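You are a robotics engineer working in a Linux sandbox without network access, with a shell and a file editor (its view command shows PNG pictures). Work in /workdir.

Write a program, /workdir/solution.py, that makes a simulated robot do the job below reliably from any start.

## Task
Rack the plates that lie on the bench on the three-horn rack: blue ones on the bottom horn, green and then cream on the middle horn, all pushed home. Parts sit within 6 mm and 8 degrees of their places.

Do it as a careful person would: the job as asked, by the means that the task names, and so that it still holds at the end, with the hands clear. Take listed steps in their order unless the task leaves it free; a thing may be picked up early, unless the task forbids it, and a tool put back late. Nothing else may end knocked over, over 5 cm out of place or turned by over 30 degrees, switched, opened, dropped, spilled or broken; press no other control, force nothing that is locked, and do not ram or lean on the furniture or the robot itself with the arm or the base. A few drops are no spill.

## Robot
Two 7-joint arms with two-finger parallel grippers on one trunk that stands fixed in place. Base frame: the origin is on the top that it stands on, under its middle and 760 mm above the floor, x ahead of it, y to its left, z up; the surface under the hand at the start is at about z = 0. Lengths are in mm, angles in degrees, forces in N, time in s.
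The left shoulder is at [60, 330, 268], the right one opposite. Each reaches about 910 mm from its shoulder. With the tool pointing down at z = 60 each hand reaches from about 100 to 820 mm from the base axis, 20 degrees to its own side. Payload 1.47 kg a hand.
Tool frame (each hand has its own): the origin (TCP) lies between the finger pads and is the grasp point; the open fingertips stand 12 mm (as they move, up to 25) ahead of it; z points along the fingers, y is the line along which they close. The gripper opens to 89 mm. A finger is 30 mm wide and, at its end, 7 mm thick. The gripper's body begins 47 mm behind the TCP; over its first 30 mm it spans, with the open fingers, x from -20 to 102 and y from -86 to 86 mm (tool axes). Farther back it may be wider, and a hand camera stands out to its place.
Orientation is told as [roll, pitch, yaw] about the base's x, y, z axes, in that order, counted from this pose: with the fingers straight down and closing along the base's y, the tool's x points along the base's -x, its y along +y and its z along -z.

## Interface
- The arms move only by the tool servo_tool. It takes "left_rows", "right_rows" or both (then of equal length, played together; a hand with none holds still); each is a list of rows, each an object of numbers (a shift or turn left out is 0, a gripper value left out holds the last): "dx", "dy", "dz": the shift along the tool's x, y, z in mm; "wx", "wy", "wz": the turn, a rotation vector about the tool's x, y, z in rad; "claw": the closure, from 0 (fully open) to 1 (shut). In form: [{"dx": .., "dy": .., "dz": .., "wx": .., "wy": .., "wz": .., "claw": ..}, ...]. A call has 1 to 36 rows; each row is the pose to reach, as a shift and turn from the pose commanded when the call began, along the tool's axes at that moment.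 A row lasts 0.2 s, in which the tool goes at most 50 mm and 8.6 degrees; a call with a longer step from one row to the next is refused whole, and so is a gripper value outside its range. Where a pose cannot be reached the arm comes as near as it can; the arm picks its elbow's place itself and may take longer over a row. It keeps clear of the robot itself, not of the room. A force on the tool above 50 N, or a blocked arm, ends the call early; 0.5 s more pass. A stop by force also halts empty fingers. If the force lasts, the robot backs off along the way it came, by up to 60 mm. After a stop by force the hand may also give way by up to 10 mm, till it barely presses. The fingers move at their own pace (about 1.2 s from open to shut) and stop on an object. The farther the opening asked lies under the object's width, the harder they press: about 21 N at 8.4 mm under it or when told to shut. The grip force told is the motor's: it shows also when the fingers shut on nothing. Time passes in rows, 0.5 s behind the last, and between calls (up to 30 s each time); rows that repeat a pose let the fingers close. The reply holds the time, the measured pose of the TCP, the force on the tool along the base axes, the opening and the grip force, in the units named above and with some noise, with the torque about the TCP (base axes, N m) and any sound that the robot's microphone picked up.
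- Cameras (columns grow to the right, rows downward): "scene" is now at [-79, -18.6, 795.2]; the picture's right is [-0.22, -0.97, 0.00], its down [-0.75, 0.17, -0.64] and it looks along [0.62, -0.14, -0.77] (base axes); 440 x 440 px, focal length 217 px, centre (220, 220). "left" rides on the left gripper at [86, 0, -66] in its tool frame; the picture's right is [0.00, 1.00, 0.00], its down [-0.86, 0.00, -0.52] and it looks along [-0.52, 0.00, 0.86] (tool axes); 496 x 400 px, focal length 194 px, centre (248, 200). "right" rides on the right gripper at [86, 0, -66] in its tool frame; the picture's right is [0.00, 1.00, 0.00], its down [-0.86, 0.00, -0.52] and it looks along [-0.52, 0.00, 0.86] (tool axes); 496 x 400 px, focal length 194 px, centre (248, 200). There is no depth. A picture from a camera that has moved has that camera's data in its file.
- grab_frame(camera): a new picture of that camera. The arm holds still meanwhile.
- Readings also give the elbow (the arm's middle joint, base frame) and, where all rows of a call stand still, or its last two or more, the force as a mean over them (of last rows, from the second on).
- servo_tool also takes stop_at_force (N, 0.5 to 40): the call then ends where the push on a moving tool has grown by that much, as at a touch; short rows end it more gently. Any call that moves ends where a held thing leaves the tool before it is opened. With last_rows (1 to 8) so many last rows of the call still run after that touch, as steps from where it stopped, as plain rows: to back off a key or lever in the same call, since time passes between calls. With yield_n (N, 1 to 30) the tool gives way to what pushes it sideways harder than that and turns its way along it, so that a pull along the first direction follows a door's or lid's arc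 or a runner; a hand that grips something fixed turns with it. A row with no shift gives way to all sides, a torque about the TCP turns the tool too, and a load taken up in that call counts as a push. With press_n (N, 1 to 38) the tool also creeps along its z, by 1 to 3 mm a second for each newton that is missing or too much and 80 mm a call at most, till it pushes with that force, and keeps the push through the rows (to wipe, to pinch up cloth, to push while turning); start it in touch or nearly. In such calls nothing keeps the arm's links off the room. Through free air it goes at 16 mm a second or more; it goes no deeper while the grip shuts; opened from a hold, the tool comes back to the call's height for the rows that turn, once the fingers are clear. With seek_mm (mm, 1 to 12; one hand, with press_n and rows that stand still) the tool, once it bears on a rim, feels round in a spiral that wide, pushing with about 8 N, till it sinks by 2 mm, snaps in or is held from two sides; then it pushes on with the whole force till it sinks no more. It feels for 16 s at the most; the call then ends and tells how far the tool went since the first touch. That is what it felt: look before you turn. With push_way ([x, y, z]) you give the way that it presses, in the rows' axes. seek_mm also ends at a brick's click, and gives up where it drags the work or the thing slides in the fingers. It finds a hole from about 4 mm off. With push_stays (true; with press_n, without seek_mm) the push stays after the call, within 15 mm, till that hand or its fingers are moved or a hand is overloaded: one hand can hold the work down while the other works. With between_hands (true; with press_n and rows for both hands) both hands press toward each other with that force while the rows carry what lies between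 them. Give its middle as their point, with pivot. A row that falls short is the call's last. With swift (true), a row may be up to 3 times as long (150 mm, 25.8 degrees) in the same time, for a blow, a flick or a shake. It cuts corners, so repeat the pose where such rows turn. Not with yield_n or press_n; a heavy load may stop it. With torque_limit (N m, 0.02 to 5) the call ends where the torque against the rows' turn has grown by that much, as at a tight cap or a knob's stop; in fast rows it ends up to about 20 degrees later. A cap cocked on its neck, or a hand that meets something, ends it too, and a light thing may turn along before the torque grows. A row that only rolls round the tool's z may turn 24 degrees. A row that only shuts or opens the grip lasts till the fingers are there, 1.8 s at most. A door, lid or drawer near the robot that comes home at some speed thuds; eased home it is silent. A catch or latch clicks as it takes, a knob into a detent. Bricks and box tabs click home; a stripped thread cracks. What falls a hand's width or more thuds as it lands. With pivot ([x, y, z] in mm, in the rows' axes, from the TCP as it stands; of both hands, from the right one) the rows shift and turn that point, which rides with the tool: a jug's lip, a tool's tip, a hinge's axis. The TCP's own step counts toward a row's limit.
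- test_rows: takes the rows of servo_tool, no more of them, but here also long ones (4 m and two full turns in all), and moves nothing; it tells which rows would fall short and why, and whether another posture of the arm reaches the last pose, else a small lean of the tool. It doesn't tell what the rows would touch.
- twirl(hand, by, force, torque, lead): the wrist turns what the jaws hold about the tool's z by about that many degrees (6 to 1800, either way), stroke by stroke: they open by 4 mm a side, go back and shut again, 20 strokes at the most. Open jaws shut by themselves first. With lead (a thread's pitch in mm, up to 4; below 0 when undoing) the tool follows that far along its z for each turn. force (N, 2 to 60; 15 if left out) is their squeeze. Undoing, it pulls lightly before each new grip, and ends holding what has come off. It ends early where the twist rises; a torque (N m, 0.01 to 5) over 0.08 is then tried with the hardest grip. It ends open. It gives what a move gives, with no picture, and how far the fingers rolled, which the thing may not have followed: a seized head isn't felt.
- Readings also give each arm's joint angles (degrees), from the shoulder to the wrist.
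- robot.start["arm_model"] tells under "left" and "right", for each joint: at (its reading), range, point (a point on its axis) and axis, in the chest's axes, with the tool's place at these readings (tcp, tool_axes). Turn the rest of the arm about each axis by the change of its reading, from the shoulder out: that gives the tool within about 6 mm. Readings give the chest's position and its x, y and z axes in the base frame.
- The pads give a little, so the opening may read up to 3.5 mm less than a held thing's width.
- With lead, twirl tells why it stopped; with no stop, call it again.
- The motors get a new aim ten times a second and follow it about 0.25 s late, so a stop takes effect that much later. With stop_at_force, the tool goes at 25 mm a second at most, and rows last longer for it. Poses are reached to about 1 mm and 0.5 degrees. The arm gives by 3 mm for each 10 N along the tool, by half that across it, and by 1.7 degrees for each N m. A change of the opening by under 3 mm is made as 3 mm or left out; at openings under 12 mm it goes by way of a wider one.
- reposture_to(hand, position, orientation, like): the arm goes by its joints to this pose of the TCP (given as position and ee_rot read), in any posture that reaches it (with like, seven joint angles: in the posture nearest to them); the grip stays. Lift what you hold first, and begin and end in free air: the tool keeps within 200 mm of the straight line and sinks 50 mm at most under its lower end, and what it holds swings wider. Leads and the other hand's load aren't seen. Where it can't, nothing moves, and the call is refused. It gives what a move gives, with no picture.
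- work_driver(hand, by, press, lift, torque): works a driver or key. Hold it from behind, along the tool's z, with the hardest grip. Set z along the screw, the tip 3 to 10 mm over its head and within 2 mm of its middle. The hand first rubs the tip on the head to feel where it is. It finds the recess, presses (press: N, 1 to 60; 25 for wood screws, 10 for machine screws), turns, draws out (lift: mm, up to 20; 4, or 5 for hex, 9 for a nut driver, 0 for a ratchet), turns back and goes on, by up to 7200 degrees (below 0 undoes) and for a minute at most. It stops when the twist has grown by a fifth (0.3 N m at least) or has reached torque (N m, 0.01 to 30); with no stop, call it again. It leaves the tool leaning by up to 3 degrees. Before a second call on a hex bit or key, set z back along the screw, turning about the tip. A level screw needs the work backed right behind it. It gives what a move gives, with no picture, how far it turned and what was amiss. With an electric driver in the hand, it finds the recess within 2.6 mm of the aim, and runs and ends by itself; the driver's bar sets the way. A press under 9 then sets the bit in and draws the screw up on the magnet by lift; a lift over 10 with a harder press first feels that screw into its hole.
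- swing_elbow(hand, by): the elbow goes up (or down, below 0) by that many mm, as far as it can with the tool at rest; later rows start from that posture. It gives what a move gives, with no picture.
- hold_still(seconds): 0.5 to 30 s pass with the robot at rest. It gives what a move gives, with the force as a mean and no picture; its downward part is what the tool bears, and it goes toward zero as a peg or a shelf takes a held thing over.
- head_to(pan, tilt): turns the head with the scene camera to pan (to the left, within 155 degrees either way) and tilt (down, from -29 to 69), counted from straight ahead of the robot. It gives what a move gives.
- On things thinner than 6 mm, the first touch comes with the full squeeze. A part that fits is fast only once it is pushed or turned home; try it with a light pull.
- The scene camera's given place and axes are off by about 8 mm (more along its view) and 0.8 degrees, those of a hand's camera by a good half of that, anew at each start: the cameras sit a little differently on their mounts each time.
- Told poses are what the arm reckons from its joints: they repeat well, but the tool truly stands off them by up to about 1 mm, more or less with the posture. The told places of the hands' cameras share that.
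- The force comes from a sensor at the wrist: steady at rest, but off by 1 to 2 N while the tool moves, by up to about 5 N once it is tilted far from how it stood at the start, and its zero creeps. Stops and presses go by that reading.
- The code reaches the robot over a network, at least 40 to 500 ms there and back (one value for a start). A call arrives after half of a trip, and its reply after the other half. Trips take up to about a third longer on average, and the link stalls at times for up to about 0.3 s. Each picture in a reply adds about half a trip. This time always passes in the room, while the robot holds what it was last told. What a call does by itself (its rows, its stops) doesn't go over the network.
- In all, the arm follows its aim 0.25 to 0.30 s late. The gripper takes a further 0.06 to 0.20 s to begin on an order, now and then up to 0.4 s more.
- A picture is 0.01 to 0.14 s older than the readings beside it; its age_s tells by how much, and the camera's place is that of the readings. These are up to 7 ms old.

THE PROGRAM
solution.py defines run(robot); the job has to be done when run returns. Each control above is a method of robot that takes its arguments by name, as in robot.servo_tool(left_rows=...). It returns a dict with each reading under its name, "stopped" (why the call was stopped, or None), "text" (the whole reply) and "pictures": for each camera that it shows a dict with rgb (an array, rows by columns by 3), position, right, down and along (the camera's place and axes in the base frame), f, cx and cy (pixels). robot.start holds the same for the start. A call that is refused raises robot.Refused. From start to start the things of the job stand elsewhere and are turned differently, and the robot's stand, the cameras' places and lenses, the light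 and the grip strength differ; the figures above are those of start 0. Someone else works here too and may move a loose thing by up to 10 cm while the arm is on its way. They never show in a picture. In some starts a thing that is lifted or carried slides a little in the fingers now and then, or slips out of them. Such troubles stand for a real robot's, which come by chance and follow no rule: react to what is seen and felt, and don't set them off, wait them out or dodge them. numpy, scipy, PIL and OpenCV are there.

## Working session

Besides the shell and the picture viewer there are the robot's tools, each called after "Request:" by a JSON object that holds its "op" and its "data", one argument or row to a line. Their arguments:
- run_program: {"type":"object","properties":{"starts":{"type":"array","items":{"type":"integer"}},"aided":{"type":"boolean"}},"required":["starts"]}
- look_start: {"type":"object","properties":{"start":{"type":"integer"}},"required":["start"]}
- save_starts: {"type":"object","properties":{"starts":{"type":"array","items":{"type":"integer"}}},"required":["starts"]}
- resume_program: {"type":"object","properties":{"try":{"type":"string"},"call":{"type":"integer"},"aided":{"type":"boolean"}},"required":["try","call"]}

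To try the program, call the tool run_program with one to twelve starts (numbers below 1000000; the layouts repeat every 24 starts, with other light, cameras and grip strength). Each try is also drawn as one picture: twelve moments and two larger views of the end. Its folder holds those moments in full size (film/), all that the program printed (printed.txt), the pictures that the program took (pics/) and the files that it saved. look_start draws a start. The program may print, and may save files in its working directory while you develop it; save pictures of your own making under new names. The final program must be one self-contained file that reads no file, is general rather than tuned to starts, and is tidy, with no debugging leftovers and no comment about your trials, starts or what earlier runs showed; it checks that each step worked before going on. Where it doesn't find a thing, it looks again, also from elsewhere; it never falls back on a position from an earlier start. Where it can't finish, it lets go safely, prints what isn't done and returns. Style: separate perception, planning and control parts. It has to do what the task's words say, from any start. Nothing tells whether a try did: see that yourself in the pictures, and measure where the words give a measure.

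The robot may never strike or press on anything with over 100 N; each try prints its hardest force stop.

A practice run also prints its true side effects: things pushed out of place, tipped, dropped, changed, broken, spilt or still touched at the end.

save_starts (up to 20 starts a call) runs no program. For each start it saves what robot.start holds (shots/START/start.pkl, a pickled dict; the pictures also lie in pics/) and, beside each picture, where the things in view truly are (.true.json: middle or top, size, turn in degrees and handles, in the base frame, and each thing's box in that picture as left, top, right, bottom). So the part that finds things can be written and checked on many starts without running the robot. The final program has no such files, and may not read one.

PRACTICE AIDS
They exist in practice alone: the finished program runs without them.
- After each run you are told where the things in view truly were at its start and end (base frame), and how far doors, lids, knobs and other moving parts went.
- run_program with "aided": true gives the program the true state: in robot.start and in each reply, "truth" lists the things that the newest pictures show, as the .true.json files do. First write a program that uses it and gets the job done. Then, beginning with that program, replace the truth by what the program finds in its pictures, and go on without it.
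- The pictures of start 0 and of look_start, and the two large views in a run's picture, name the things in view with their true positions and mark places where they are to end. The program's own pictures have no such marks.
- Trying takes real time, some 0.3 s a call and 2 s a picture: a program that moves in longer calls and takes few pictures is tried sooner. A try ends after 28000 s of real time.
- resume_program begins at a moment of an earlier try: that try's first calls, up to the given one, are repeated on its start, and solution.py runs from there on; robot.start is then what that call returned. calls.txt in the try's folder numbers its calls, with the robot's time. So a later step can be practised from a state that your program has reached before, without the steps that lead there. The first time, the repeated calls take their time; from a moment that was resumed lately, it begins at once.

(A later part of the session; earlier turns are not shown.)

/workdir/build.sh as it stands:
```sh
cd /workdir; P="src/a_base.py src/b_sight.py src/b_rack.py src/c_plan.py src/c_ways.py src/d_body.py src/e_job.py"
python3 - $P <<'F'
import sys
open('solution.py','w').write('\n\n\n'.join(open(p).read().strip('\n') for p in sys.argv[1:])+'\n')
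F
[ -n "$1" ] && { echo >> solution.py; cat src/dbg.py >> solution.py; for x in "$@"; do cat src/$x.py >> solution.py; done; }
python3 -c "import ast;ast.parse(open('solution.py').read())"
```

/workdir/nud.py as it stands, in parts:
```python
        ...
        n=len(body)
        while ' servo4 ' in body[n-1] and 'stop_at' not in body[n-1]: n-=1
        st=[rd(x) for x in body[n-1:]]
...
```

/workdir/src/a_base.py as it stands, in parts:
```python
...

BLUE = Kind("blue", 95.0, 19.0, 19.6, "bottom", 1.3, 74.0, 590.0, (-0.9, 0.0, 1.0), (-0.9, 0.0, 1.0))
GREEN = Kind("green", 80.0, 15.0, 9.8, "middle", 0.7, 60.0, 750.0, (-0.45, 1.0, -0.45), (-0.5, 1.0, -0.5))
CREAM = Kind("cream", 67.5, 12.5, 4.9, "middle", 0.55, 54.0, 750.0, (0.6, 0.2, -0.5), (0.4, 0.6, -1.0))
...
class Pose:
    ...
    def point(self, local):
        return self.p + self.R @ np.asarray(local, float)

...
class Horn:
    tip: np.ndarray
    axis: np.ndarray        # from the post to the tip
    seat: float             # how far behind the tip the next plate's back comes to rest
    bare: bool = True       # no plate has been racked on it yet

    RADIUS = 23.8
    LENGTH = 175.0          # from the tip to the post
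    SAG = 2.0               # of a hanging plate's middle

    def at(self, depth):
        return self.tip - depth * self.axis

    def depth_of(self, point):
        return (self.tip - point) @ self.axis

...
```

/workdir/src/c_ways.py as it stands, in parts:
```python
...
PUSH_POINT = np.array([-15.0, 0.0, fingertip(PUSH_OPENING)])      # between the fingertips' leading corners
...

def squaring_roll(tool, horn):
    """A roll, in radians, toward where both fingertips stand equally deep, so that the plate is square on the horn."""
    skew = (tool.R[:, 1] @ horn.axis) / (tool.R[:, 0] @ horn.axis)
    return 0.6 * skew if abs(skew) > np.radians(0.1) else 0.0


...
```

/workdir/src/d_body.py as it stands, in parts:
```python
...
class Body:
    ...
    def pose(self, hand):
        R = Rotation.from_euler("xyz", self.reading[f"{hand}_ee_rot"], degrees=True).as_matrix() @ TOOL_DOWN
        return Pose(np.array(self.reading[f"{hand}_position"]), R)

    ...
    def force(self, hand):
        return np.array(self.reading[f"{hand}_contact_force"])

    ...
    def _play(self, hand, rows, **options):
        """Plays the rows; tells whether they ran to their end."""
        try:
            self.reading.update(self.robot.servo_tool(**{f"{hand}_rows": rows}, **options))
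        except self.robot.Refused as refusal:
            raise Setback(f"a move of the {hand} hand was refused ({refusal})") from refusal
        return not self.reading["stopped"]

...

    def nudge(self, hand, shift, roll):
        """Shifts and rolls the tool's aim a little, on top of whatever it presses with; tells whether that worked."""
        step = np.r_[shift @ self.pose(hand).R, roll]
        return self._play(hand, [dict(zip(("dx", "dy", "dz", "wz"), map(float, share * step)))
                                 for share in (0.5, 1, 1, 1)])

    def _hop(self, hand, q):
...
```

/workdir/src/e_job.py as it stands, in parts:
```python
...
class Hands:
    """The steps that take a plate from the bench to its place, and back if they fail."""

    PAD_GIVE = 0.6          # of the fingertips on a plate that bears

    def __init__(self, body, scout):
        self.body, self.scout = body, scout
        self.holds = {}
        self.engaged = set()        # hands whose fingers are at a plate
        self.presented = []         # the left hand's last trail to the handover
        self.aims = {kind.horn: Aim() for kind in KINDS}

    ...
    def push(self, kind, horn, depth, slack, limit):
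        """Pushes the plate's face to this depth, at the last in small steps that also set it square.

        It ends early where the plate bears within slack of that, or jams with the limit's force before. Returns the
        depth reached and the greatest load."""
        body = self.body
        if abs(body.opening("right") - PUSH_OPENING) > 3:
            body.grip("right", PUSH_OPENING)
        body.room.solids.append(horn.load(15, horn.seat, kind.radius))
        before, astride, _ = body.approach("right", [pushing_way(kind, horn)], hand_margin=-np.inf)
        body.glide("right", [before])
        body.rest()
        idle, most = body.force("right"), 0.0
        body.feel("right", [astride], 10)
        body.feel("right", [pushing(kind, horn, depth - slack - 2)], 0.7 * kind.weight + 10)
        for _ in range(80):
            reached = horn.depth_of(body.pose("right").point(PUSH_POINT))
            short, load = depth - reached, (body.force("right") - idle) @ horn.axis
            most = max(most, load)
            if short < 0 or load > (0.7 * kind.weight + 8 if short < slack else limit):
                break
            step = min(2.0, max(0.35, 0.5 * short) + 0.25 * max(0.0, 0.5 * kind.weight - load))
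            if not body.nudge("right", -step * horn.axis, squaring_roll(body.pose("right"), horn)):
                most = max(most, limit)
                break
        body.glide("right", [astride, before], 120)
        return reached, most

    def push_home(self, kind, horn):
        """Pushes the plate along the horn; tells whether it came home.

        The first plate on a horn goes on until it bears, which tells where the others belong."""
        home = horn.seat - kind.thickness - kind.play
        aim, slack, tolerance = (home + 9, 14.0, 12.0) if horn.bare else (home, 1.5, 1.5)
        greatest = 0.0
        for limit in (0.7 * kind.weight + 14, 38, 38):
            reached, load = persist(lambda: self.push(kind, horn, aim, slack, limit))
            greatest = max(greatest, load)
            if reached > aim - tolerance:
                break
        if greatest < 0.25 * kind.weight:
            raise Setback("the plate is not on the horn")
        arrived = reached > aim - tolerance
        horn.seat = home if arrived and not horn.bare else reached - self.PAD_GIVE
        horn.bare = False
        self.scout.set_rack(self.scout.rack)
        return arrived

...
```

```bash
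cd /workdir && for d in runs/046* runs/044* runs/037*; do echo -n "${d#runs/} "; grep "@@ rack" $d/calls.log | tail -1 | cut -c8-45; done; cat src/b_rack.py | sed -n 1,117p
```

```text
046_start136  [ 327.1 -599.4    0. ] 0.36 [(False, 
046_start137  [ 377.9 -599.8    0. ] 0.42 [(False, 
046_start138  [ 376.8 -599.8    0. ] 0.33 [(False, 
046_start139  [ 377.8 -599.3    0. ] 0.54 [(False, 
046_start140  [ 380.3 -600.3    0. ] 0.6 [(False, 7
046_start141  [ 376.6 -600.3    0. ] 0.51 [(False, 
046_start142  [ 377.4 -599.9    0. ] 0.12 [(False, 
046_start143  [ 375.8 -598.8    0. ] 0.46 [(False, 
044_start130  [ 428.4 -599.8    0. ] 0.56 [(False, 
044_start131  [ 375.7 -599.5    0. ] 0.12 [(False, 
044_start132  [ 377.6 -599.6    0. ] 0.59 [(False, 
044_start133  [ 376.3 -599.2    0. ] 0.34 [(False, 
044_start134  [ 381.1 -600.8    0. ] 0.91 [(False, 
044_start135  [ 374.8 -599.1    0. ] 0.52 [(False, 
037_start104  [ 326.2 -599.2    0. ] 0.61 [(3, 72.5
037_start112  [ 327.5 -600.1    0. ] 0.62 [(3, 74.2
037_start117  [ 376.6 -599.2    0. ] 0.51 [(3, 73.4
037_start120  [ 375.8 -599.7    0. ] 0.54 [(3, 72.3
037_start121  [ 376.6 -598.9    0. ] 0.26 [(3, 74.0
037_start122  [ 379.9 -600.9    0. ] 0.61 [(3, 75.6
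037_start123  [ 376.3 -599.     0. ] 0.52 [(3, 73.6
037_start124  [ 376.5 -599.     0. ] 0.52 [(3, 73.5
037_start125  [ 325.6 -598.7    0. ] 0.48 [(3, 72.2
037_start126  [ 377.4 -599.3    0. ] 0.21 [(3, 74.1
def darker(change):
    """Rates the change of colour out of a dark thing."""
    return change.mean(axis=-1)


def rack_traces(view, rack, reach):
    """The edges found for the post, the three horns and the yellow and grey plates that the rack already bears."""
    eye, top, bottom = view.eye().p, rack.horns["top"], rack.horns["bottom"]
    middle = rack.frame.point(Rack.POST_TOP * [1, 1, 0.5])
    girth = Rack.POST_WIDTH / 2 * np.abs(unit((eye - middle) * [1, 1, 0]) @ rack.frame.R).sum() - 1.0
    parts = [(Disc(middle, Z, girth, Rack.POST_TOP[2], 1.0), 30, darker),
             (top.load(120.5, 156.5, 87.5), 120, lambda change: change @ (-0.5, -0.5, 1.0)),
             (bottom.load(130.5, 156.5, 115.0), 60, lambda change: np.abs(darker(change)))]
    parts += [(horn.disc, 50, darker) for horn in rack.horns.values()]
    traces = []
    for part, count, strength in parts:
        points, normals = part.outline(eye, count)
        rays = points[:, None] + np.arange(0, 250, 6)[:, None] * unit(eye - points)[:, None]
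        free = np.min([other.distance(rays).min(axis=1) for other, _, _ in parts if other is not part], axis=0) > 2
        traces.append(Trace.follow(view, points[free], normals[free], reach, strength, 8.0))
    return traces


def spot_rack(view):
    """Roughly where the rack stands: its post's dark top shows against the wall, with yellow beside it."""
    origins = np.stack(np.meshgrid(np.arange(150, 651, 6.0), np.arange(-850, -350, 12.0), np.arange(-24, 25, 6.0)),
                       axis=-1).reshape(-1, 3)
    tops = origins + Rack.POST_TOP
    ahead = unit((tops - view.eye().p) * [1, 1, 0])
    left = np.cross(Z, ahead)
    girth = Rack.POST_WIDTH / 2 * np.abs(ahead).sum(axis=1, keepdims=True)

    def seen(points):
        pixels = view.project(np.array(points))
        return view.colours(pixels) * view.shows(pixels)[..., None]

    def contrast(points, outward):
        outside, inside = (seen(np.array(points) + side * outward).mean(axis=(0, 2)) + 5 for side in (7, -7))
        return (outside - inside) / (outside + inside)

    sides = [contrast([tops + side * girth * left - drop * Z for drop in (12, 25, 38)], side * left)
             for side in (1, -1)]
    cap = contrast([tops + 25 * ahead + share * girth * left for share in (-0.6, 0, 0.6)], Z)
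    rim = [Rack([0, 0]).horns["top"].at(138) + 80 * turn(X, angle) @ Z for angle in range(0, 360, 20)]
    red, green, blue = np.moveaxis(seen([origins + point for point in rim]) + 5, -1, 0)
    yellow = np.mean((green > 2 * blue) & (red > 0.9 * green) & (red < 1.5 * green) & (red > 60), axis=0)
    score = np.min(sides + [cap], axis=0) + 0.3 * np.sqrt(yellow) - (origins[:, 2] / 100) ** 2
    return Rack(origins[score.argmax(), :2]) if score.max() > 0.4 else None


def fit_rack(views, rack, reaches, mount_leeway):
    """The rack where its outlines fit these views of one camera, and the share of the edges that agree with it."""
    mount = views[0].mount
    for reach in reaches:
        traces = [trace for view in views for trace in rack_traces(view.remounted(mount), rack, reach)]

        def misses(v):
            shift, twist = np.r_[v[:2], 0], np.radians(v[2]) * Z
            return np.concatenate([trace.misses(shift + np.cross(twist, trace.points - rack.frame.p), v[3:])
                                   for trace in traces])

        def doubts(v):
            return np.r_[(rack.yaw + v[2]) / 5, (v[3:] - views[0].mount) / mount_leeway]

        v = robust_fit(lambda v: np.r_[misses(v), np.tile(doubts(v) / 5, 25)], np.r_[np.zeros(3), mount], reach / 5)
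        agreement = np.sum(np.abs(misses(v)) < 1.0) / max(50, sum(trace.sought for trace in traces))
        rack, mount = Rack(rack.frame.p[:2] + v[:2], rack.yaw + v[2]), v[3:]
    return rack, agreement


def find_rack(views):
    """The rack, to within about 15 mm, from views of a camera that is not calibrated; None if it does not show."""
    rough = spot_rack(views[0])
    if rough is None:
        return None
    ahead = unit((rough.frame.point(Rack.POST_TOP) - views[0].eye().p) * [1, 1, 0])
    fits = [fit_rack(views, Rack(rough.frame.p[:2] + farther * ahead[:2]), (8, 5, 3, 2), RAW_MOUNT)
            for farther in (-40, 0, 40)]
    return max(fits, key=lambda fit: fit[1])[0]


def fit_held_plate(view, kind, centre, normal):
    """The middle of a plate that shows edge-on between the fingers, and the share of its outline that fits."""
    def strength(change):
        return -change @ kind.hue if reach > 4 else np.linalg.norm(change, axis=-1)

    for reach in (24, 12, 6, 3, 2):
        points, normals = Disc(centre, normal, kind.radius, kind.thickness).outline(view.eye().p, 240)
        trace = Trace.follow(view, points, normals, reach, strength, 4.0)

        def misses(v):
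            return trace.misses(v[:3] + np.cross(np.radians(v[3:]), trace.points - centre))

        v = robust_fit(lambda v: np.r_[misses(v), v[:3] / 100, v[3:] / 2], np.zeros(6), reach / 6)
        agreement = np.sum(np.abs(misses(v)) < 1.0) / max(50, trace.sought)
        centre, normal = centre + v[:3], Rotation.from_rotvec(np.radians(v[3:])).apply(normal)
    return centre, agreement


def find_held_plate(view, kind, centre, normal):
    """Where the pinched plate's middle is, which may have slid down from there; None if it does not show."""
    centre, agreement = max((fit_held_plate(view, kind, centre - slid * Z, normal) for slid in (0, 10, 20)),
                            key=lambda fit: fit[1])
    return centre if agreement > 0.5 else None


def find_stack_face(view, kind, horn):
    """How far behind the horn's tip the face of its outermost plate is; None if that does not show near its seat."""
    depth = horn.seat
    for reach in (14, 7, 3, 2):
        points, normals = horn.load(depth, depth + kind.thickness, kind.radius).outline(view.eye().p, 240)
        front = normals @ horn.axis > 0.2
        trace = Trace.follow(view, points[front], normals[front], reach, lambda change: -change @ kind.hue, 2.0)
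        deeper, = robust_fit(lambda v: np.r_[trace.misses(-v * horn.axis), v / 100], np.zeros(1), reach / 6)
        depth += deeper
    agreement = np.sum(np.abs(trace.misses(-deeper * horn.axis)) < 1.5) / max(30, trace.sought)
    return depth if agreement > 0.25 else None
```

```bash
cd /workdir && cp -r src src_v5 && python3 - <<'F'
import re
def sub(f,a,b):
    s=open(f).read(); assert s.count(a)==1,(f,a); open(f,'w').write(s.replace(a,b))
sub('src/d_body.py','''    def nudge(self, hand, shift, roll):
        """Shifts and rolls the tool's aim a little, on top of whatever it presses with; tells whether that worked."""
        step = np.r_[shift @ self.pose(hand).R, roll]
        return self._play(hand, [dict(zip(("dx", "dy", "dz", "wz"), map(float, share * step)))
                                 for share in (0.5, 1, 1, 1)])
''','''    def tap(self, hand, direction, step, roll):
        """Eases the tool off and brings it back, a step farther and rolled a little; tells whether that worked.

        The arm follows this more finely than it does a small step alone."""
        along = direction @ self.pose(hand).R
        return self._play(hand, [dict(zip(("dx", "dy", "dz", "wz"), map(float, [*(step - eased) * along, roll])))
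                                 for eased in (4, 4, 0, 0, 0)])
''')
sub('src/c_ways.py','''def squaring_roll(tool, horn):
    """A roll, in radians, toward where both fingertips stand equally deep, so that the plate is square on the horn."""
    skew = (tool.R[:, 1] @ horn.axis) / (tool.R[:, 0] @ horn.axis)
    return 0.6 * skew if abs(skew) > np.radians(0.1) else 0.0
''','''def skew_of(tool, horn):
    """The roll, in radians, that would set both fingertips equally deep along the horn."""
    return (tool.R[:, 1] @ horn.axis) / (tool.R[:, 0] @ horn.axis)


def squaring_roll(tool, horn):
    """A roll toward where the fingertips set a plate square on the horn."""
    excess = skew_of(tool, horn) - horn.skew
    return 0.6 * excess if abs(excess) > np.radians(0.1) else 0.0
''')
sub('src/a_base.py','''    bare: bool = True       # no plate has been racked on it yet
''','''    bare: bool = True       # no plate has been racked on it yet
    skew: float = 0.0       # of the fingertips on a plate that sits square
''')
sub('src/a_base.py','"bottom", 1.3,','"bottom", 0.9,')
sub('src/a_base.py','"middle", 0.7,','"middle", 0.65,')
sub('src/e_job.py','PAD_GIVE = 0.6 ','PAD_GIVE = 0.4 ')
sub('src/e_job.py','at the last in small steps that also set it square','at the last with light taps that also set it square')
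sub('src/e_job.py','''        idle, most = body.force("right"), 0.0
''','''        idle, reached, most = body.force("right"), 0.0, 0.0
''')
sub('src/e_job.py','''            reached = horn.depth_of(body.pose("right").point(PUSH_POINT))
            short, load = depth - reached, (body.force("right") - idle) @ horn.axis
            most = max(most, load)
            if short < 0 or load > (0.7 * kind.weight + 8 if short < slack else limit):
                break
            step = min(2.0, max(0.35, 0.5 * short) + 0.25 * max(0.0, 0.5 * kind.weight - load))
            if not body.nudge("right", -step * horn.axis, squaring_roll(body.pose("right"), horn)):
                most = max(most, limit)
                break
''','''            tool, load = body.pose("right"), (body.force("right") - idle) @ horn.axis
            reached, most = max(reached, horn.depth_of(tool.point(PUSH_POINT))), max(most, load)
            short = depth - reached
            if horn.bare and short < slack:
                horn.skew = skew_of(tool, horn)
            if short < 0.2 or load > (0.7 * kind.weight + 8 if short < slack else limit):
                break
            if not body.tap("right", -horn.axis, np.clip(0.5 * short - 0.3, 0.12, 2.0), squaring_roll(tool, horn)):
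                reached, most = 0.0, limit
                break
''')
sub('src/e_job.py','which tells where the others belong."""','which tells where and how the others belong."""')
F
sed -n '/def push(/,/# ---- back/p' src/e_job.py
```

```text
    def push(self, kind, horn, depth, slack, limit):
        """Pushes the plate's face to this depth, at the last with light taps that also set it square.

        It ends early where the plate bears within slack of that, or jams with the limit's force before. Returns the
        depth reached and the greatest load."""
        body = self.body
        if abs(body.opening("right") - PUSH_OPENING) > 3:
            body.grip("right", PUSH_OPENING)
        body.room.solids.append(horn.load(15, horn.seat, kind.radius))
        before, astride, _ = body.approach("right", [pushing_way(kind, horn)], hand_margin=-np.inf)
        body.glide("right", [before])
        body.rest()
        idle, reached, most = body.force("right"), 0.0, 0.0
        body.feel("right", [astride], 10)
        body.feel("right", [pushing(kind, horn, depth - slack - 2)], 0.7 * kind.weight + 10)
        for _ in range(80):
            tool, load = body.pose("right"), (body.force("right") - idle) @ horn.axis
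            reached, most = max(reached, horn.depth_of(tool.point(PUSH_POINT))), max(most, load)
            short = depth - reached
            if horn.bare and short < slack:
                horn.skew = skew_of(tool, horn)
            if short < 0.2 or load > (0.7 * kind.weight + 8 if short < slack else limit):
                break
            if not body.tap("right", -horn.axis, np.clip(0.5 * short - 0.3, 0.12, 2.0), squaring_roll(tool, horn)):
                reached, most = 0.0, limit
                break
        body.glide("right", [astride, before], 120)
        return reached, most

    def push_home(self, kind, horn):
        """Pushes the plate along the horn; tells whether it came home.

        The first plate on a horn goes on until it bears, which tells where and how the others belong."""
        home = horn.seat - kind.thickness - kind.play
        aim, slack, tolerance = (home + 9, 14.0, 12.0) if horn.bare else (home, 1.5, 1.5)
        greatest = 0.0
        for limit in (0.7 * kind.weight + 14, 38, 38):
            reached, load = persist(lambda: self.push(kind, horn, aim, slack, limit))
            greatest = max(greatest, load)
            if reached > aim - tolerance:
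                break
        if greatest < 0.25 * kind.weight:
            raise Setback("the plate is not on the horn")
        arrived = reached > aim - tolerance
        horn.seat = home if arrived and not horn.bare else reached - self.PAD_GIVE
        horn.bare = False
        self.scout.set_rack(self.scout.rack)
        return arrived

    # ---- back to the bench
```

```bash
cd /workdir && python3 - <<'F'
def sub(f,a,b):
    s=open(f).read(); assert s.count(a)==1,(f,a); open(f,'w').write(s.replace(a,b))
sub('src/e_job.py','''            if horn.bare and short < slack:
                horn.skew = skew_of(tool, horn)
''','')
sub('src/e_job.py','''                reached, most = 0.0, limit
                break
''','''                reached, most = reached - 2, limit      # it may have sprung back
                break
        if horn.bare and short < slack:
            horn.skew = skew_of(tool, horn)
''')
F
sed -i "s/' servo4 ' in body/' servo5 ' in body/" nud.py; sh build.sh x_dev
```

```text
(no output)
```

Request:
{"op": "run_program", "data": {
  "starts": [144,145,146,147,148,149]
}}

```text
start 144: the program ran to its end; ended at 1985 s after 1019 calls; force stops 0; side effects: none; picture: runs/051_start144/film.png
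truly, at the start (base frame, mm): two-kilo weight plate middle [465.0, -37.0, 10.0], turned 87.0 degrees; two-kilo weight plate middle [475.0, -482.0, 10.0], turned 87.0 degrees; two-kilo weight plate middle [460.0, -251.0, 10.0], turned 90.0 degrees; one-kilo weight plate middle [478.0, 193.0, 8.0], turned 88.0 degrees; one-kilo weight plate middle [661.0, 170.0, 8.0], turned 87.0 degrees; one-kilo weight plate middle [705.0, -191.0, 8.0], turned 94.0 degrees; one-kilo weight plate middle [682.0, -543.0, 8.0], turned 99.0 degrees; half-kilo weight plate middle [468.0, -677.0, 6.0], turned 87.0 degrees; half-kilo weight plate middle [657.0, -22.0, 6.0], turned 91.0 degrees; half-kilo weight plate middle [680.0, -360.0, 6.0], turned 90.0 degrees; half-kilo weight plate middle [676.0, -754.0, 6.0], turned 107.0 degrees; one-and-a-half-kilo weight plate middle [248.0, -600.0, 601.0], turned 95.0 degrees; one-and-a-half-kilo weight plate middle [229.0, -600.0, 600.0], turned 92.0 degrees; five-kilo weight plate middle [233.0, -600.0, 145.0], turned 92.0 degrees
truly, at the end (base frame, mm): two-kilo weight plate middle [256.0, -600.0, 146.0], turned 84.0 degrees; two-kilo weight plate middle [295.0, -600.0, 148.0], turned 91.0 degrees; two-kilo weight plate middle [275.0, -600.0, 147.0], turned 90.0 degrees; one-kilo weight plate middle [259.0, -600.0, 386.0], turned 86.0 degrees; one-kilo weight plate middle [275.0, -600.0, 387.0], turned 90.0 degrees; half-kilo weight plate middle [315.0, -600.0, 389.0], turned 90.0 degrees; half-kilo weight plate middle [302.0, -600.0, 388.0], turned 90.0 degrees; half-kilo weight plate middle [328.0, -600.0, 390.0], turned 92.0 degrees; one-and-a-half-kilo weight plate middle [248.0, -600.0, 601.0], turned 95.0 degrees; one-and-a-half-kilo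 weight plate middle [229.0, -600.0, 600.0], turned 92.0 degrees; five-kilo weight plate middle [233.0, -600.0, 145.0], turned 92.0 degrees
truly, parts that move: check scale tare button slides from 0 (shut) to 2 (open) mm: -0 at the start, -0 to -0 on the way, -0 at the end
Racked 3 blue, 4 green, 4 cream.

start 145: the program ran to its end; ended at 1857 s after 990 calls; force stops 0; side effects: none; picture: runs/051_start145/film.png
truly, at the start (base frame, mm): two-kilo weight plate middle [487.0, -30.0, 10.0], turned 89.0 degrees; two-kilo weight plate middle [474.0, -491.0, 10.0], turned 95.0 degrees; two-kilo weight plate middle [470.0, -254.0, 10.0], turned 85.0 degrees; one-kilo weight plate middle [468.0, 179.0, 8.0], turned 97.0 degrees; one-kilo weight plate middle [656.0, 170.0, 8.0], turned 89.0 degrees; one-kilo weight plate middle [692.0, -185.0, 8.0], turned 93.0 degrees; one-kilo weight plate middle [681.0, -539.0, 8.0], turned 84.0 degrees; half-kilo weight plate middle [498.0, -678.0, 6.0], turned 89.0 degrees; half-kilo weight plate middle [680.0, -4.0, 6.0], turned 89.0 degrees; half-kilo weight plate middle [667.0, -359.0, 6.0], turned 85.0 degrees; half-kilo weight plate middle [678.0, -740.0, 6.0], turned 73.0 degrees; one-and-a-half-kilo weight plate middle [248.0, -600.0, 601.0], turned 95.0 degrees; one-and-a-half-kilo weight plate middle [230.0, -600.0, 600.0], turned 92.0 degrees; five-kilo weight plate middle [234.0, -600.0, 145.0], turned 92.0 degrees
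truly, at the end (base frame, mm): two-kilo weight plate middle [256.0, -600.0, 146.0], turned 84.0 degrees; two-kilo weight plate middle [295.0, -600.0, 148.0], turned 91.0 degrees; two-kilo weight plate middle [276.0, -600.0, 147.0], turned 90.0 degrees; one-kilo weight plate middle [259.0, -600.0, 386.0], turned 87.0 degrees; one-kilo weight plate middle [275.0, -600.0, 387.0], turned 89.0 degrees; half-kilo weight plate middle [315.0, -600.0, 389.0], turned 91.0 degrees; half-kilo weight plate middle [302.0, -600.0, 388.0], turned 90.0 degrees; half-kilo weight plate middle [328.0, -600.0, 390.0], turned 91.0 degrees; one-and-a-half-kilo weight plate middle [248.0, -600.0, 601.0], turned 95.0 degrees; one-and-a-half-kilo weight plate middle [230.0, -600.0, 600.0], turned 92.0 degrees; five-kilo weight plate middle [234.0, -600.0, 145.0], turned 92.0 degrees
truly, parts that move: check scale tare button slides from 0 (shut) to 2 (open) mm: -0 at the start, -0 to -0 on the way, -0 at the end
Racked 3 blue, 4 green, 4 cream.

start 146: the program ran to its end; ended at 1815 s after 989 calls; force stops 0; side effects: none; picture: runs/051_start146/film.png
truly, at the start (base frame, mm): two-kilo weight plate middle [475.0, -36.0, 10.0], turned 95.0 degrees; two-kilo weight plate middle [469.0, -501.0, 10.0], turned 98.0 degrees; two-kilo weight plate middle [467.0, -275.0, 10.0], turned 90.0 degrees; one-kilo weight plate middle [479.0, 186.0, 8.0], turned 106.0 degrees; one-kilo weight plate middle [685.0, 185.0, 8.0], turned 97.0 degrees; one-kilo weight plate middle [691.0, -182.0, 8.0], turned 83.0 degrees; one-kilo weight plate middle [701.0, -540.0, 8.0], turned 94.0 degrees; half-kilo weight plate middle [478.0, -701.0, 6.0], turned 91.0 degrees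; half-kilo weight plate middle [673.0, 1.0, 6.0], turned 94.0 degrees; half-kilo weight plate middle [683.0, -364.0, 6.0], turned 90.0 degrees; half-kilo weight plate middle [667.0, -709.0, 6.0], turned 90.0 degrees; one-and-a-half-kilo weight plate middle [248.0, -600.0, 601.0], turned 95.0 degrees; one-and-a-half-kilo weight plate middle [229.0, -600.0, 600.0], turned 92.0 degrees
truly, at the end (base frame, mm): two-kilo weight plate middle [256.0, -600.0, 146.0], turned 86.0 degrees; two-kilo weight plate middle [295.0, -600.0, 148.0], turned 92.0 degrees; two-kilo weight plate middle [276.0, -600.0, 147.0], turned 90.0 degrees; one-kilo weight plate middle [259.0, -600.0, 386.0], turned 86.0 degrees; one-kilo weight plate middle [275.0, -600.0, 387.0], turned 91.0 degrees; half-kilo weight plate middle [315.0, -600.0, 389.0], turned 90.0 degrees; half-kilo weight plate middle [302.0, -600.0, 388.0], turned 88.0 degrees; half-kilo weight plate middle [328.0, -600.0, 390.0], turned 90.0 degrees; one-and-a-half-kilo weight plate middle [248.0, -600.0, 601.0], turned 95.0 degrees; one-and-a-half-kilo weight plate middle [229.0, -600.0, 600.0], turned 92.0 degrees; five-kilo weight plate middle [233.0, -600.0, 145.0], turned 92.0 degrees
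truly, parts that move: check scale tare button slides from 0 (shut) to 2 (open) mm: -0 at the start, -0 to -0 on the way, -0 at the end
Racked 3 blue, 4 green, 4 cream.

start 147: the program ran to its end; ended at 1880 s after 976 calls; force stops 0; side effects: none; picture: runs/051_start147/film.png
truly, at the start (base frame, mm): two-kilo weight plate middle [469.0, -39.0, 10.0], turned 93.0 degrees; two-kilo weight plate middle [486.0, -487.0, 10.0], turned 93.0 degrees; two-kilo weight plate middle [478.0, -261.0, 10.0], turned 94.0 degrees; one-kilo weight plate middle [451.0, 198.0, 8.0], turned 93.0 degrees; one-kilo weight plate middle [671.0, 187.0, 8.0], turned 100.0 degrees; one-kilo weight plate middle [684.0, -176.0, 8.0], turned 86.0 degrees; one-kilo weight plate middle [690.0, -533.0, 8.0], turned 94.0 degrees; half-kilo weight plate middle [481.0, -688.0, 6.0], turned 69.0 degrees; half-kilo weight plate middle [682.0, 5.0, 6.0], turned 89.0 degrees; half-kilo weight plate middle [693.0, -348.0, 6.0], turned 92.0 degrees; half-kilo weight plate middle [684.0, -719.0, 6.0], turned 78.0 degrees; one-and-a-half-kilo weight plate middle [248.0, -600.0, 601.0], turned 95.0 degrees; one-and-a-half-kilo weight plate middle [230.0, -600.0, 600.0], turned 92.0 degrees; five-kilo weight plate middle [234.0, -600.0, 145.0], turned 92.0 degrees
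truly, at the end (base frame, mm): two-kilo weight plate middle [256.0, -600.0, 146.0], turned 86.0 degrees; two-kilo weight plate middle [296.0, -600.0, 148.0], turned 91.0 degrees; two-kilo weight plate middle [276.0, -600.0, 147.0], turned 90.0 degrees; one-kilo weight plate middle [275.0, -600.0, 387.0], turned 89.0 degrees; half-kilo weight plate middle [315.0, -600.0, 389.0], turned 89.0 degrees; half-kilo weight plate middle [302.0, -600.0, 388.0], turned 88.0 degrees; half-kilo weight plate middle [328.0, -600.0, 390.0], turned 91.0 degrees; one-and-a-half-kilo weight plate middle [248.0, -600.0, 601.0], turned 95.0 degrees; one-and-a-half-kilo weight plate middle [230.0, -600.0, 600.0], turned 92.0 degrees; five-kilo weight plate middle [234.0, -600.0, 145.0], turned 92.0 degrees
truly, parts that move: check scale tare button slides from 0 (shut) to 2 (open) mm: -0 at the start, -0 to -0 on the way, -0 at the end
Racked 3 blue, 4 green, 4 cream.

start 148: the program ran to its end; ended at 1689 s after 951 calls; force stops 0; side effects: none; picture: runs/051_start148/film.png
truly, at the start (base frame, mm): two-kilo weight plate middle [472.0, -39.0, 10.0], turned 85.0 degrees; two-kilo weight plate middle [448.0, -513.0, 10.0], turned 90.0 degrees; two-kilo weight plate middle [452.0, -276.0, 10.0], turned 84.0 degrees; one-kilo weight plate middle [461.0, 203.0, 8.0], turned 123.0 degrees; one-kilo weight plate middle [702.0, 209.0, 8.0], turned 82.0 degrees; one-kilo weight plate middle [682.0, -182.0, 8.0], turned 98.0 degrees; one-kilo weight plate middle [678.0, -554.0, 8.0], turned 86.0 degrees; half-kilo weight plate middle [493.0, -703.0, 6.0], turned 98.0 degrees; half-kilo weight plate middle [712.0, 5.0, 6.0], turned 94.0 degrees;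 half-kilo weight plate middle [668.0, -366.0, 6.0], turned 86.0 degrees; half-kilo weight plate middle [681.0, -728.0, 6.0], turned 92.0 degrees; one-and-a-half-kilo weight plate middle [248.0, -600.0, 601.0], turned 95.0 degrees; one-and-a-half-kilo weight plate middle [229.0, -600.0, 600.0], turned 92.0 degrees
truly, at the end (base frame, mm): two-kilo weight plate middle [256.0, -600.0, 146.0], turned 84.0 degrees; two-kilo weight plate middle [296.0, -600.0, 148.0], turned 92.0 degrees; two-kilo weight plate middle [276.0, -600.0, 147.0], turned 90.0 degrees; one-kilo weight plate middle [259.0, -600.0, 386.0], turned 88.0 degrees; one-kilo weight plate middle [274.0, -600.0, 387.0], turned 89.0 degrees; half-kilo weight plate middle [315.0, -600.0, 389.0], turned 91.0 degrees; half-kilo weight plate middle [302.0, -600.0, 388.0], turned 88.0 degrees; half-kilo weight plate middle [328.0, -600.0, 390.0], turned 92.0 degrees; one-and-a-half-kilo weight plate middle [248.0, -600.0, 601.0], turned 95.0 degrees; one-and-a-half-kilo weight plate middle [229.0, -600.0, 600.0], turned 92.0 degrees; five-kilo weight plate middle [233.0, -600.0, 145.0], turned 92.0 degrees
truly, parts that move: check scale tare button slides from 0 (shut) to 2 (open) mm: -0 at the start, -0 to -0 on the way, -0 at the end
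Racked 3 blue, 4 green, 4 cream.

start 149: the program ran to its end; ended at 1845 s after 1094 calls; force stops 0; side effects: none; picture: runs/051_start149/film.png
truly, at the start (base frame, mm): two-kilo weight plate middle [425.0, -40.0, 10.0], turned 90.0 degrees; two-kilo weight plate middle [418.0, -495.0, 10.0], turned 96.0 degrees; two-kilo weight plate middle [419.0, -260.0, 10.0], turned 95.0 degrees; one-kilo weight plate middle [424.0, 181.0, 8.0], turned 106.0 degrees; one-kilo weight plate middle [654.0, 164.0, 8.0], turned 90.0 degrees; one-kilo weight plate middle [637.0, -183.0, 8.0], turned 92.0 degrees; one-kilo weight plate middle [623.0, -551.0, 8.0], turned 92.0 degrees; half-kilo weight plate middle [452.0, -705.0, 6.0], turned 95.0 degrees; half-kilo weight plate middle [648.0, -6.0, 6.0], turned 94.0 degrees; half-kilo weight plate middle [616.0, -361.0, 6.0], turned 92.0 degrees; half-kilo weight plate middle [638.0, -740.0, 6.0], turned 63.0 degrees; one-and-a-half-kilo weight plate middle [198.0, -600.0, 601.0], turned 95.0 degrees; one-and-a-half-kilo weight plate middle [179.0, -600.0, 600.0], turned 92.0 degrees; five-kilo weight plate middle [183.0, -600.0, 145.0], turned 92.0 degrees
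truly, at the end (base frame, mm): two-kilo weight plate middle [206.0, -600.0, 146.0], turned 86.0 degrees; two-kilo weight plate middle [246.0, -600.0, 148.0], turned 90.0 degrees; two-kilo weight plate middle [226.0, -600.0, 147.0], turned 90.0 degrees; half-kilo weight plate middle [265.0, -600.0, 389.0], turned 93.0 degrees; half-kilo weight plate middle [278.0, -600.0, 390.0], turned 89.0 degrees; one-and-a-half-kilo weight plate middle [198.0, -600.0, 601.0], turned 95.0 degrees; one-and-a-half-kilo weight plate middle [179.0, -600.0, 600.0], turned 92.0 degrees
truly, parts that move: check scale tare button slides from 0 (shut) to 2 (open) mm: -0 at the start, -0 to -0 on the way, -0 at the end
Racked 3 blue, 4 green, 4 cream.
```

```bash
cd /workdir && ls runs | tail -8 && python3 tilt.py 051 | cut -c1-200; python3 ana.py 051 | cut -c1-260
```

```text
049_start132
050_start132
051_start144
051_start145
051_start146
051_start147
051_start148
051_start149
051_start144 g+0.1° | g-0.3° 1.1/0.6 | g+0.2° 0.5/-0.2 | g+0.1° 0.8/0.7 | c+0.1° 0.3/0.3 | c+0.1° 0.9/0.8 | c+0.2° 0.6/0.4 | c+0.1° 0.4/0.2
051_start145 g-0.1° | g-0.2° 0.8/0.6 | g-0.2° 0.9/0.9 | g-0.1° 0.3/0.1 | c+0.5° 1.1/0.4 | c-0.2° 0.3/-0.5 | c-0.2° 0.7/0.6 | c+0.1° 0.7/0.3
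051_start146 g-0.0° | g-0.3° 1.1/0.7 | g-0.3° 0.8/0.7 | g+0.3° 0.7/-0.0 | c-0.0° 0.5/0.2 | c+0.2° 0.2/0.0 | c+0.4° 0.8/0.6 | c-0.2° 0.2/-0.5
051_start147 g+0.1° | g-0.1° 1.1/0.9 | g+0.3° 0.8/0.3 | g+0.1° 0.3/0.1 | c+0.2° 0.8/0.7 | c-0.2° 0.6/0.2 | c-0.1° 0.5/0.4 | c+0.1° 0.6/0.4
051_start148 g+0.1° | g-0.2° 1.1/0.7 | g-0.1° 0.5/0.4 | g+0.2° 0.4/-0.1 | c-0.0° 1.0/0.7 | c+0.0° 0.6/0.5 | c+0.1° 0.6/0.5 | c-0.0° 0.5/0.3
051_start149 g-0.1° | g-0.2° 0.7/0.5 | g-0.4° 0.8/0.5 | g-0.6° 0.8/0.6 | c-0.4° 0.7/0.4 | c-0.3° 0.2/0.0 | c+0.1° 0.9/0.5 | c+0.2° 0.4/0.3
[0.65506808 0.37508136 0.00300804] [0.2658373  0.32668656 0.26978771] 0.11904761904761904
== runs/051_start144
  rack ['[ 375.7 -609.     0. ] 0.14 ', '[ 375.6 -601.     0. ] -0.34 ', '[ 375.5 -598.9    0. ] -0.0 ']
  held 25 mean [-0.7  1.  -0.6] max [1.3 3.3 1.9]
  hover 21 max [3.9 2.5 0. ]
  push ['b 121.1>110.3/23.', 'b 90.0>91./11.6', 'b 70.1>70.9/11.6', 'g 151.3>140.8/17.6', 'g 124.8>124.6/6.9', 'g 109.1>109.3/6.9', 'g 93.5>93.4/7.1', 'c 80.4>80.7/3.7', 'c 67.4>67.2/4.4', 'c 54.3>54.2/3.4', 'c 41.3>41.2/4.3']
     #116 servo20 r t195.3 p[334.8,-580.3,175.5] e[43.2,-10.3,169.0] F[0.9,1.0,2.2] T[0.11,0.01,-0.06] g61.6/0.0 q[-9,-13,-10,147,-54,63,21] {'stop_at_force': 23.72} STOP row 15 (right hand): the force on the tool changed by as much 
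     #370 servo27 r t702.7 p[270.8,-576.7,404.3] e[59.0,-7.3,164.4] F[1.5,0.5,3.2] T[0.33,-0.05,-0.19] g61.6/0.0 q[-32,-40,15,139,-50,83,-1] {'stop_at_force': 16.86} STOP row 27 (right hand): the force on the tool changed by as much 
     #495 servo21 r t967.8 p[333.5,-577.7,405.7] e[59.0,-7.0,164.2] F[1.3,0.8,3.4] T[0.33,-0.08,-0.15] g62.0/0.0 q[-39,-28,24,130,-49,83,3] {'stop_at_force': 16.86} STOP row 15 (right hand): the force on the tool changed by as much a
     #691 servo15 r t1331.3 p[362.1,-577.7,407.6] e[58.6,-7.3,164.0] F[1.5,0.7,3.2] T[0.33,-0.05,-0.17] g62.4/0.1 q[-42,-22,28,124,-49,85,4] {'stop_at_force': 13.43} STOP row 9 (right hand): the force on the tool changed by as much a
   Racked 3 blue, 4 green, 4 cream.
  aims +++++++---++++
  faces ['blue 2.4', 'green 0.5', 'cream 0.2']
== runs/051_start145
  rack ['[ 373.3 -613.4    0. ] -0.56 ', '[ 374.9 -602.1    0. ] -0.59 ', '[ 375.7 -599.2    0. ] 0.03 ']
  held 23 mean [-0.8 -0.2 -0.3] max [1.6 2.2 1.9]
  hover 19 max [1.6 1.7 0. ]
  push ['b 121.1>110.1/25.4', 'b 89.8>90./12.4', 'b 69.9>70.6/11.8', 'g 151.3>141./18.4', 'g 125.0>125.1/6.4', 'g 109.3>109.2/6.1', 'g 93.7>93.9/7.5', 'c 80.6>80.5/4.4', 'c 67.6>67.6/3.7', 'c 54.5>54.4/3.7', 'c 41.5>41.3/4.4']
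     #116 servo21 r t192.4 p[346.2,-579.3,174.5] e[44.9,-9.7,168.2] F[-0.6,-0.9,0.5] T[0.16,-0.03,0.04] g61.9/0.0 q[-7,-10,-10,145,-55,64,24] {'stop_at_force': 23.72} STOP row 14 (right hand): the force on the tool changed by as much
     #294 servo13 r t545.0 p[364.2,-578.8,172.9] e[48.0,-9.5,167.1] F[-0.3,-0.6,0.0] T[0.09,0.03,0.03] g61.9/0.1 q[-5,-6,-11,141,-56,66,28] {'stop_at_force': 23.72} STOP row 9 (right hand): the force on the tool changed by as much as
     #458 servo24 r t846.2 p[352.6,-576.9,406.6] e[59.0,-7.2,164.4] F[-0.3,-0.3,0.7] T[0.14,0.01,0.04] g61.6/0.1 q[-39,-24,25,126,-49,84,4] {'stop_at_force': 16.86} STOP row 11 (right hand): the force on the tool changed by as much a
   Racked 3 blue, 4 green, 4 cream.
  aims +-++++++++++
  faces ['blue 2.1', 'green 1.3', 'cream 0.5']
== runs/051_start146
  rack ['[ 375.4 -605.3    0. ] -0.02 ', '[ 375.8 -602.4    0. ] -0.42 ', '[ 377.  -599.9    0. ] 0.46 ']
  held 30 mean [ 0.2 -0.4  0.5] max [0.6 2.3 2. ]
  hover 19 max [2.  2.3 0. ]
  push ['b 121.1>111.6/22.1', 'b 91.3>91.5/12.1', 'b 71.4>71.8/12.3', 'g 151.3>142.1/17.4', 'g 126.1>126./6.3', 'g 110.4>110.3/6.7', 'g 94.8>94.6/6.6', 'c 81.7>81.6/3.5', 'c 68.7>68.8/4.4', 'c 55.6>55.6/4.8', 'c 42.6>42.8/4.5']
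     #116 servo21 r t189.8 p[322.2,-582.7,174.2] e[41.3,-10.7,169.6] F[1.2,-2.0,-0.9] T[0.12,0.17,-0.19] g61.9/0.1 q[-8,-16,-14,148,-54,62,19] {'stop_at_force': 23.72} STOP row 18 (right hand): the force on the tool changed by as muc
     #205 servo17 r t366.5 p[345.5,-580.8,175.2] e[44.5,-10.0,168.5] F[1.2,-2.1,-0.8] T[0.12,0.16,-0.2] g61.6/0.0 q[-8,-11,-10,145,-55,64,23] {'stop_at_force': 23.72} STOP row 14 (right hand): the force on the tool changed by as much
     #565 servo18 r t1070.3 p[338.2,-576.9,407.3] e[58.9,-7.1,165.3] F[1.8,-1.7,-1.2] T[-0.04,0.17,-0.27] g61.9/0.1 q[-38,-28,24,129,-49,83,3] {'stop_at_force': 16.86} STOP row 14 (right hand): the force on the tool changed by as muc
   Racked 3 blue, 4 green, 4 cream.
  aims +++++++---+-----+++
  faces ['blue 1.9', 'green 0.3', 'cream 0.6']
== runs/051_start147
  rack ['[ 386.6 -606.1    0. ] -0.24 ', '[ 374.8 -602.3    0. ] -0.46 ', '[ 377.3 -599.     0. ] 0.4 ']
  held 23 mean [-0.6  0.3 -0.8] max [1.  1.9 2.6]
  hover 18 max [1.9 1.7 0. ]
  push ['b 121.1>111.7/23.', 'b 91.4>91.7/11.5', 'b 71.5>71.7/10.9', 'g 151.3>142.4/16.7', 'g 126.3>126.2/5.8', 'g 110.7>110.5/7.4', 'g 95.0>95.2/7.7', 'c 82.0>81.9/4.', 'c 68.9>68.7/3.7', 'c 55.9>55.7/3.3', 'c 42.8>42.6/3.5']
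     #116 servo21 r t195.7 p[348.8,-579.3,172.8] e[45.0,-10.1,168.1] F[0.3,-0.5,0.3] T[0.06,-0.02,-0.04] g62.2/0.1 q[-5,-9,-12,144,-55,64,24] {'stop_at_force': 23.72} STOP row 13 (right hand): the force on the tool changed by as much
     #217 servo17 r t395.3 p[352.2,-579.2,174.1] e[45.4,-9.8,168.5] F[-0.2,-0.7,0.1] T[0.07,-0.06,0.01] g62.2/0.0 q[-4,-9,-13,144,-56,64,25] {'stop_at_force': 23.72} STOP row 12 (right hand): the force on the tool changed by as much 
     #310 servo13 r t582.7 p[345.6,-579.8,174.3] e[44.2,-10.2,169.1] F[-0.3,-0.7,0.6] T[0.12,-0.09,0.01] g61.4/0.0 q[1,-11,-19,145,-56,65,24] {'stop_at_force': 23.72} STOP row 13 (right hand): the force on the tool changed by as much
     #592 servo18 r t1152.0 p[337.7,-575.7,407.1] e[58.7,-7.1,164.8] F[-0.1,-1.0,1.0] T[0.18,-0.1,-0.01] g62.2/0.1 q[-39,-28,24,129,-48,83,3] {'stop_at_force': 16.86} STOP row 15 (right hand): the force on the tool changed by as much
   Racked 3 blue, 4 green, 4 cream.
  aims ++++++++-+++
  faces ['blue 2.3', 'green 1.9', 'cream 0.9']
== runs/051_start148
  rack ['[ 384. -606.    0.] -0.1 ', '[ 375.6 -602.1    0. ] -0.54 ', '[ 377.6 -600.2    0. ] 0.33 ']
  held 22 mean [ 0.4 -1.7  0.2] max [0.8 2.9 2. ]
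  hover 19 max [2.7 4.1 0. ]
  push ['b 121.1>112.3/22.4', 'b 92.0>92.2/11.4', 'b 72.1>72.1/10.2', 'g 151.3>143.1/18.4', 'g 127.0>127./6.5', 'g 111.4>111.5/7.1', 'g 95.7>96.1/6.9', 'c 82.7>82.5/4.4', 'c 69.6>69.5/3.7', 'c 56.6>56.4/3.7', 'c 43.5>43.4/3.9']
     #115 servo21 r t172.6 p[337.9,-581.5,175.1] e[43.5,-10.6,168.4] F[1.1,-1.7,-0.5] T[0.12,0.11,-0.17] g61.9/0.1 q[-6,-12,-13,146,-54,64,22] {'stop_at_force': 23.72} STOP row 16 (right hand): the force on the tool changed by as muc
     #366 servo27 r t629.3 p[332.4,-579.1,405.2] e[58.8,-7.3,163.9] F[1.5,-2.6,-0.2] T[0.18,0.1,-0.29] g61.9/0.0 q[-32,-27,19,129,-51,86,5] {'stop_at_force': 16.86} STOP row 15 (right hand): the force on the tool changed by as much a
     #820 servo10 r t1463.3 p[350.7,-577.9,407.2] e[58.8,-7.3,164.2] F[1.1,-2.5,0.1] T[0.2,0.06,-0.26] g62.4/0.1 q[-38,-24,24,126,-50,85,4] {'stop_at_force': 13.43} STOP row 10 (right hand): the force on the tool changed by as much a
   Racked 3 blue, 4 green, 4 cream.
  aims +++++++++++
  faces ['blue 0.0', 'green 0.9', 'cream 0.1']
== runs/051_start149
  rack ['[ 330.8 -609.7    0. ] -0.08 ', '[ 325.7 -602.4    0. ] -0.44 ', '[ 326.6 -600.1    0. ] 0.51 ']
  held 23 mean [-0.9 -0.4  0.1] max [1.3 2.1 2.3]
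  hover 18 max [3.1 2.7 0. ]
  push ['b 121.1>111./22.6', 'b 90.7>90.5/10.6', 'b 70.8>70.8/10.7', 'g 151.3>141.3/18.2', 'g 125.3>125.7/7.2', 'g 109.6>109.8/6.3', 'g 94.0>94./7.3', 'c 80.9>80.8/4.', 'c 67.9>68.1/4.7', 'c 54.8>54.8/5.1', 'c 41.8>41.9/3.7']
     #114 servo20 r t165.3 p[309.0,-581.1,174.3] e[46.5,-9.6,167.9] F[-0.2,-0.2,0.0] T[0.02,-0.03,0.05] g61.9/0.1 q[-8,-17,-12,152,-59,65,26] {'stop_at_force': 23.72} STOP row 10 (right hand): the force on the tool changed by as much
     #218 servo17 r t349.1 p[294.6,-581.3,174.5] e[44.4,-10.1,168.6] F[-0.2,0.0,-0.2] T[-0.02,-0.01,0.04] g61.9/0.0 q[-14,-20,-7,154,-57,62,21] {'stop_at_force': 23.72} STOP row 14 (right hand): the force on the tool changed by as mu
     #309 servo13 r t513.4 p[302.1,-581.7,173.7] e[45.9,-9.7,167.8] F[0.2,0.1,0.1] T[0.0,0.02,0.01] g61.9/0.1 q[-12,-18,-8,153,-58,64,24] {'stop_at_force': 23.72} STOP row 12 (right hand): the force on the tool changed by as much as
     #416 servo27 r t683.2 p[292.0,-577.1,408.0] e[58.8,-7.0,165.1] F[0.1,0.3,-0.2] T[-0.05,0.01,0.04] g61.9/0.0 q[-37,-37,20,136,-48,81,-1] {'stop_at_force': 16.86} STOP row 13 (right hand): the force on the tool changed by as much 
     #509 servo24 r t844.9 p[314.0,-578.5,406.7] e[58.7,-6.9,164.7] F[0.5,-0.2,0.5] T[0.06,0.01,-0.03] g61.9/0.1 q[-42,-33,24,133,-47,80,0] {'stop_at_force': 16.86} STOP row 9 (right hand): the force on the tool changed by as much as
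     #625 servo21 r t1043.9 p[311.3,-577.5,406.7] e[58.8,-7.1,164.7] F[0.4,-0.4,0.3] T[0.06,0.03,-0.03] g61.9/0.0 q[-23,-30,11,132,-53,88,5] {'stop_at_force': 16.86} STOP row 9 (right hand): the force on the tool changed by as much a
   Racked 3 blue, 4 green, 4 cream.
  aims ++++++++++-+
  faces ['blue 0.8', 'green 1.9', 'cream 0.6']
```

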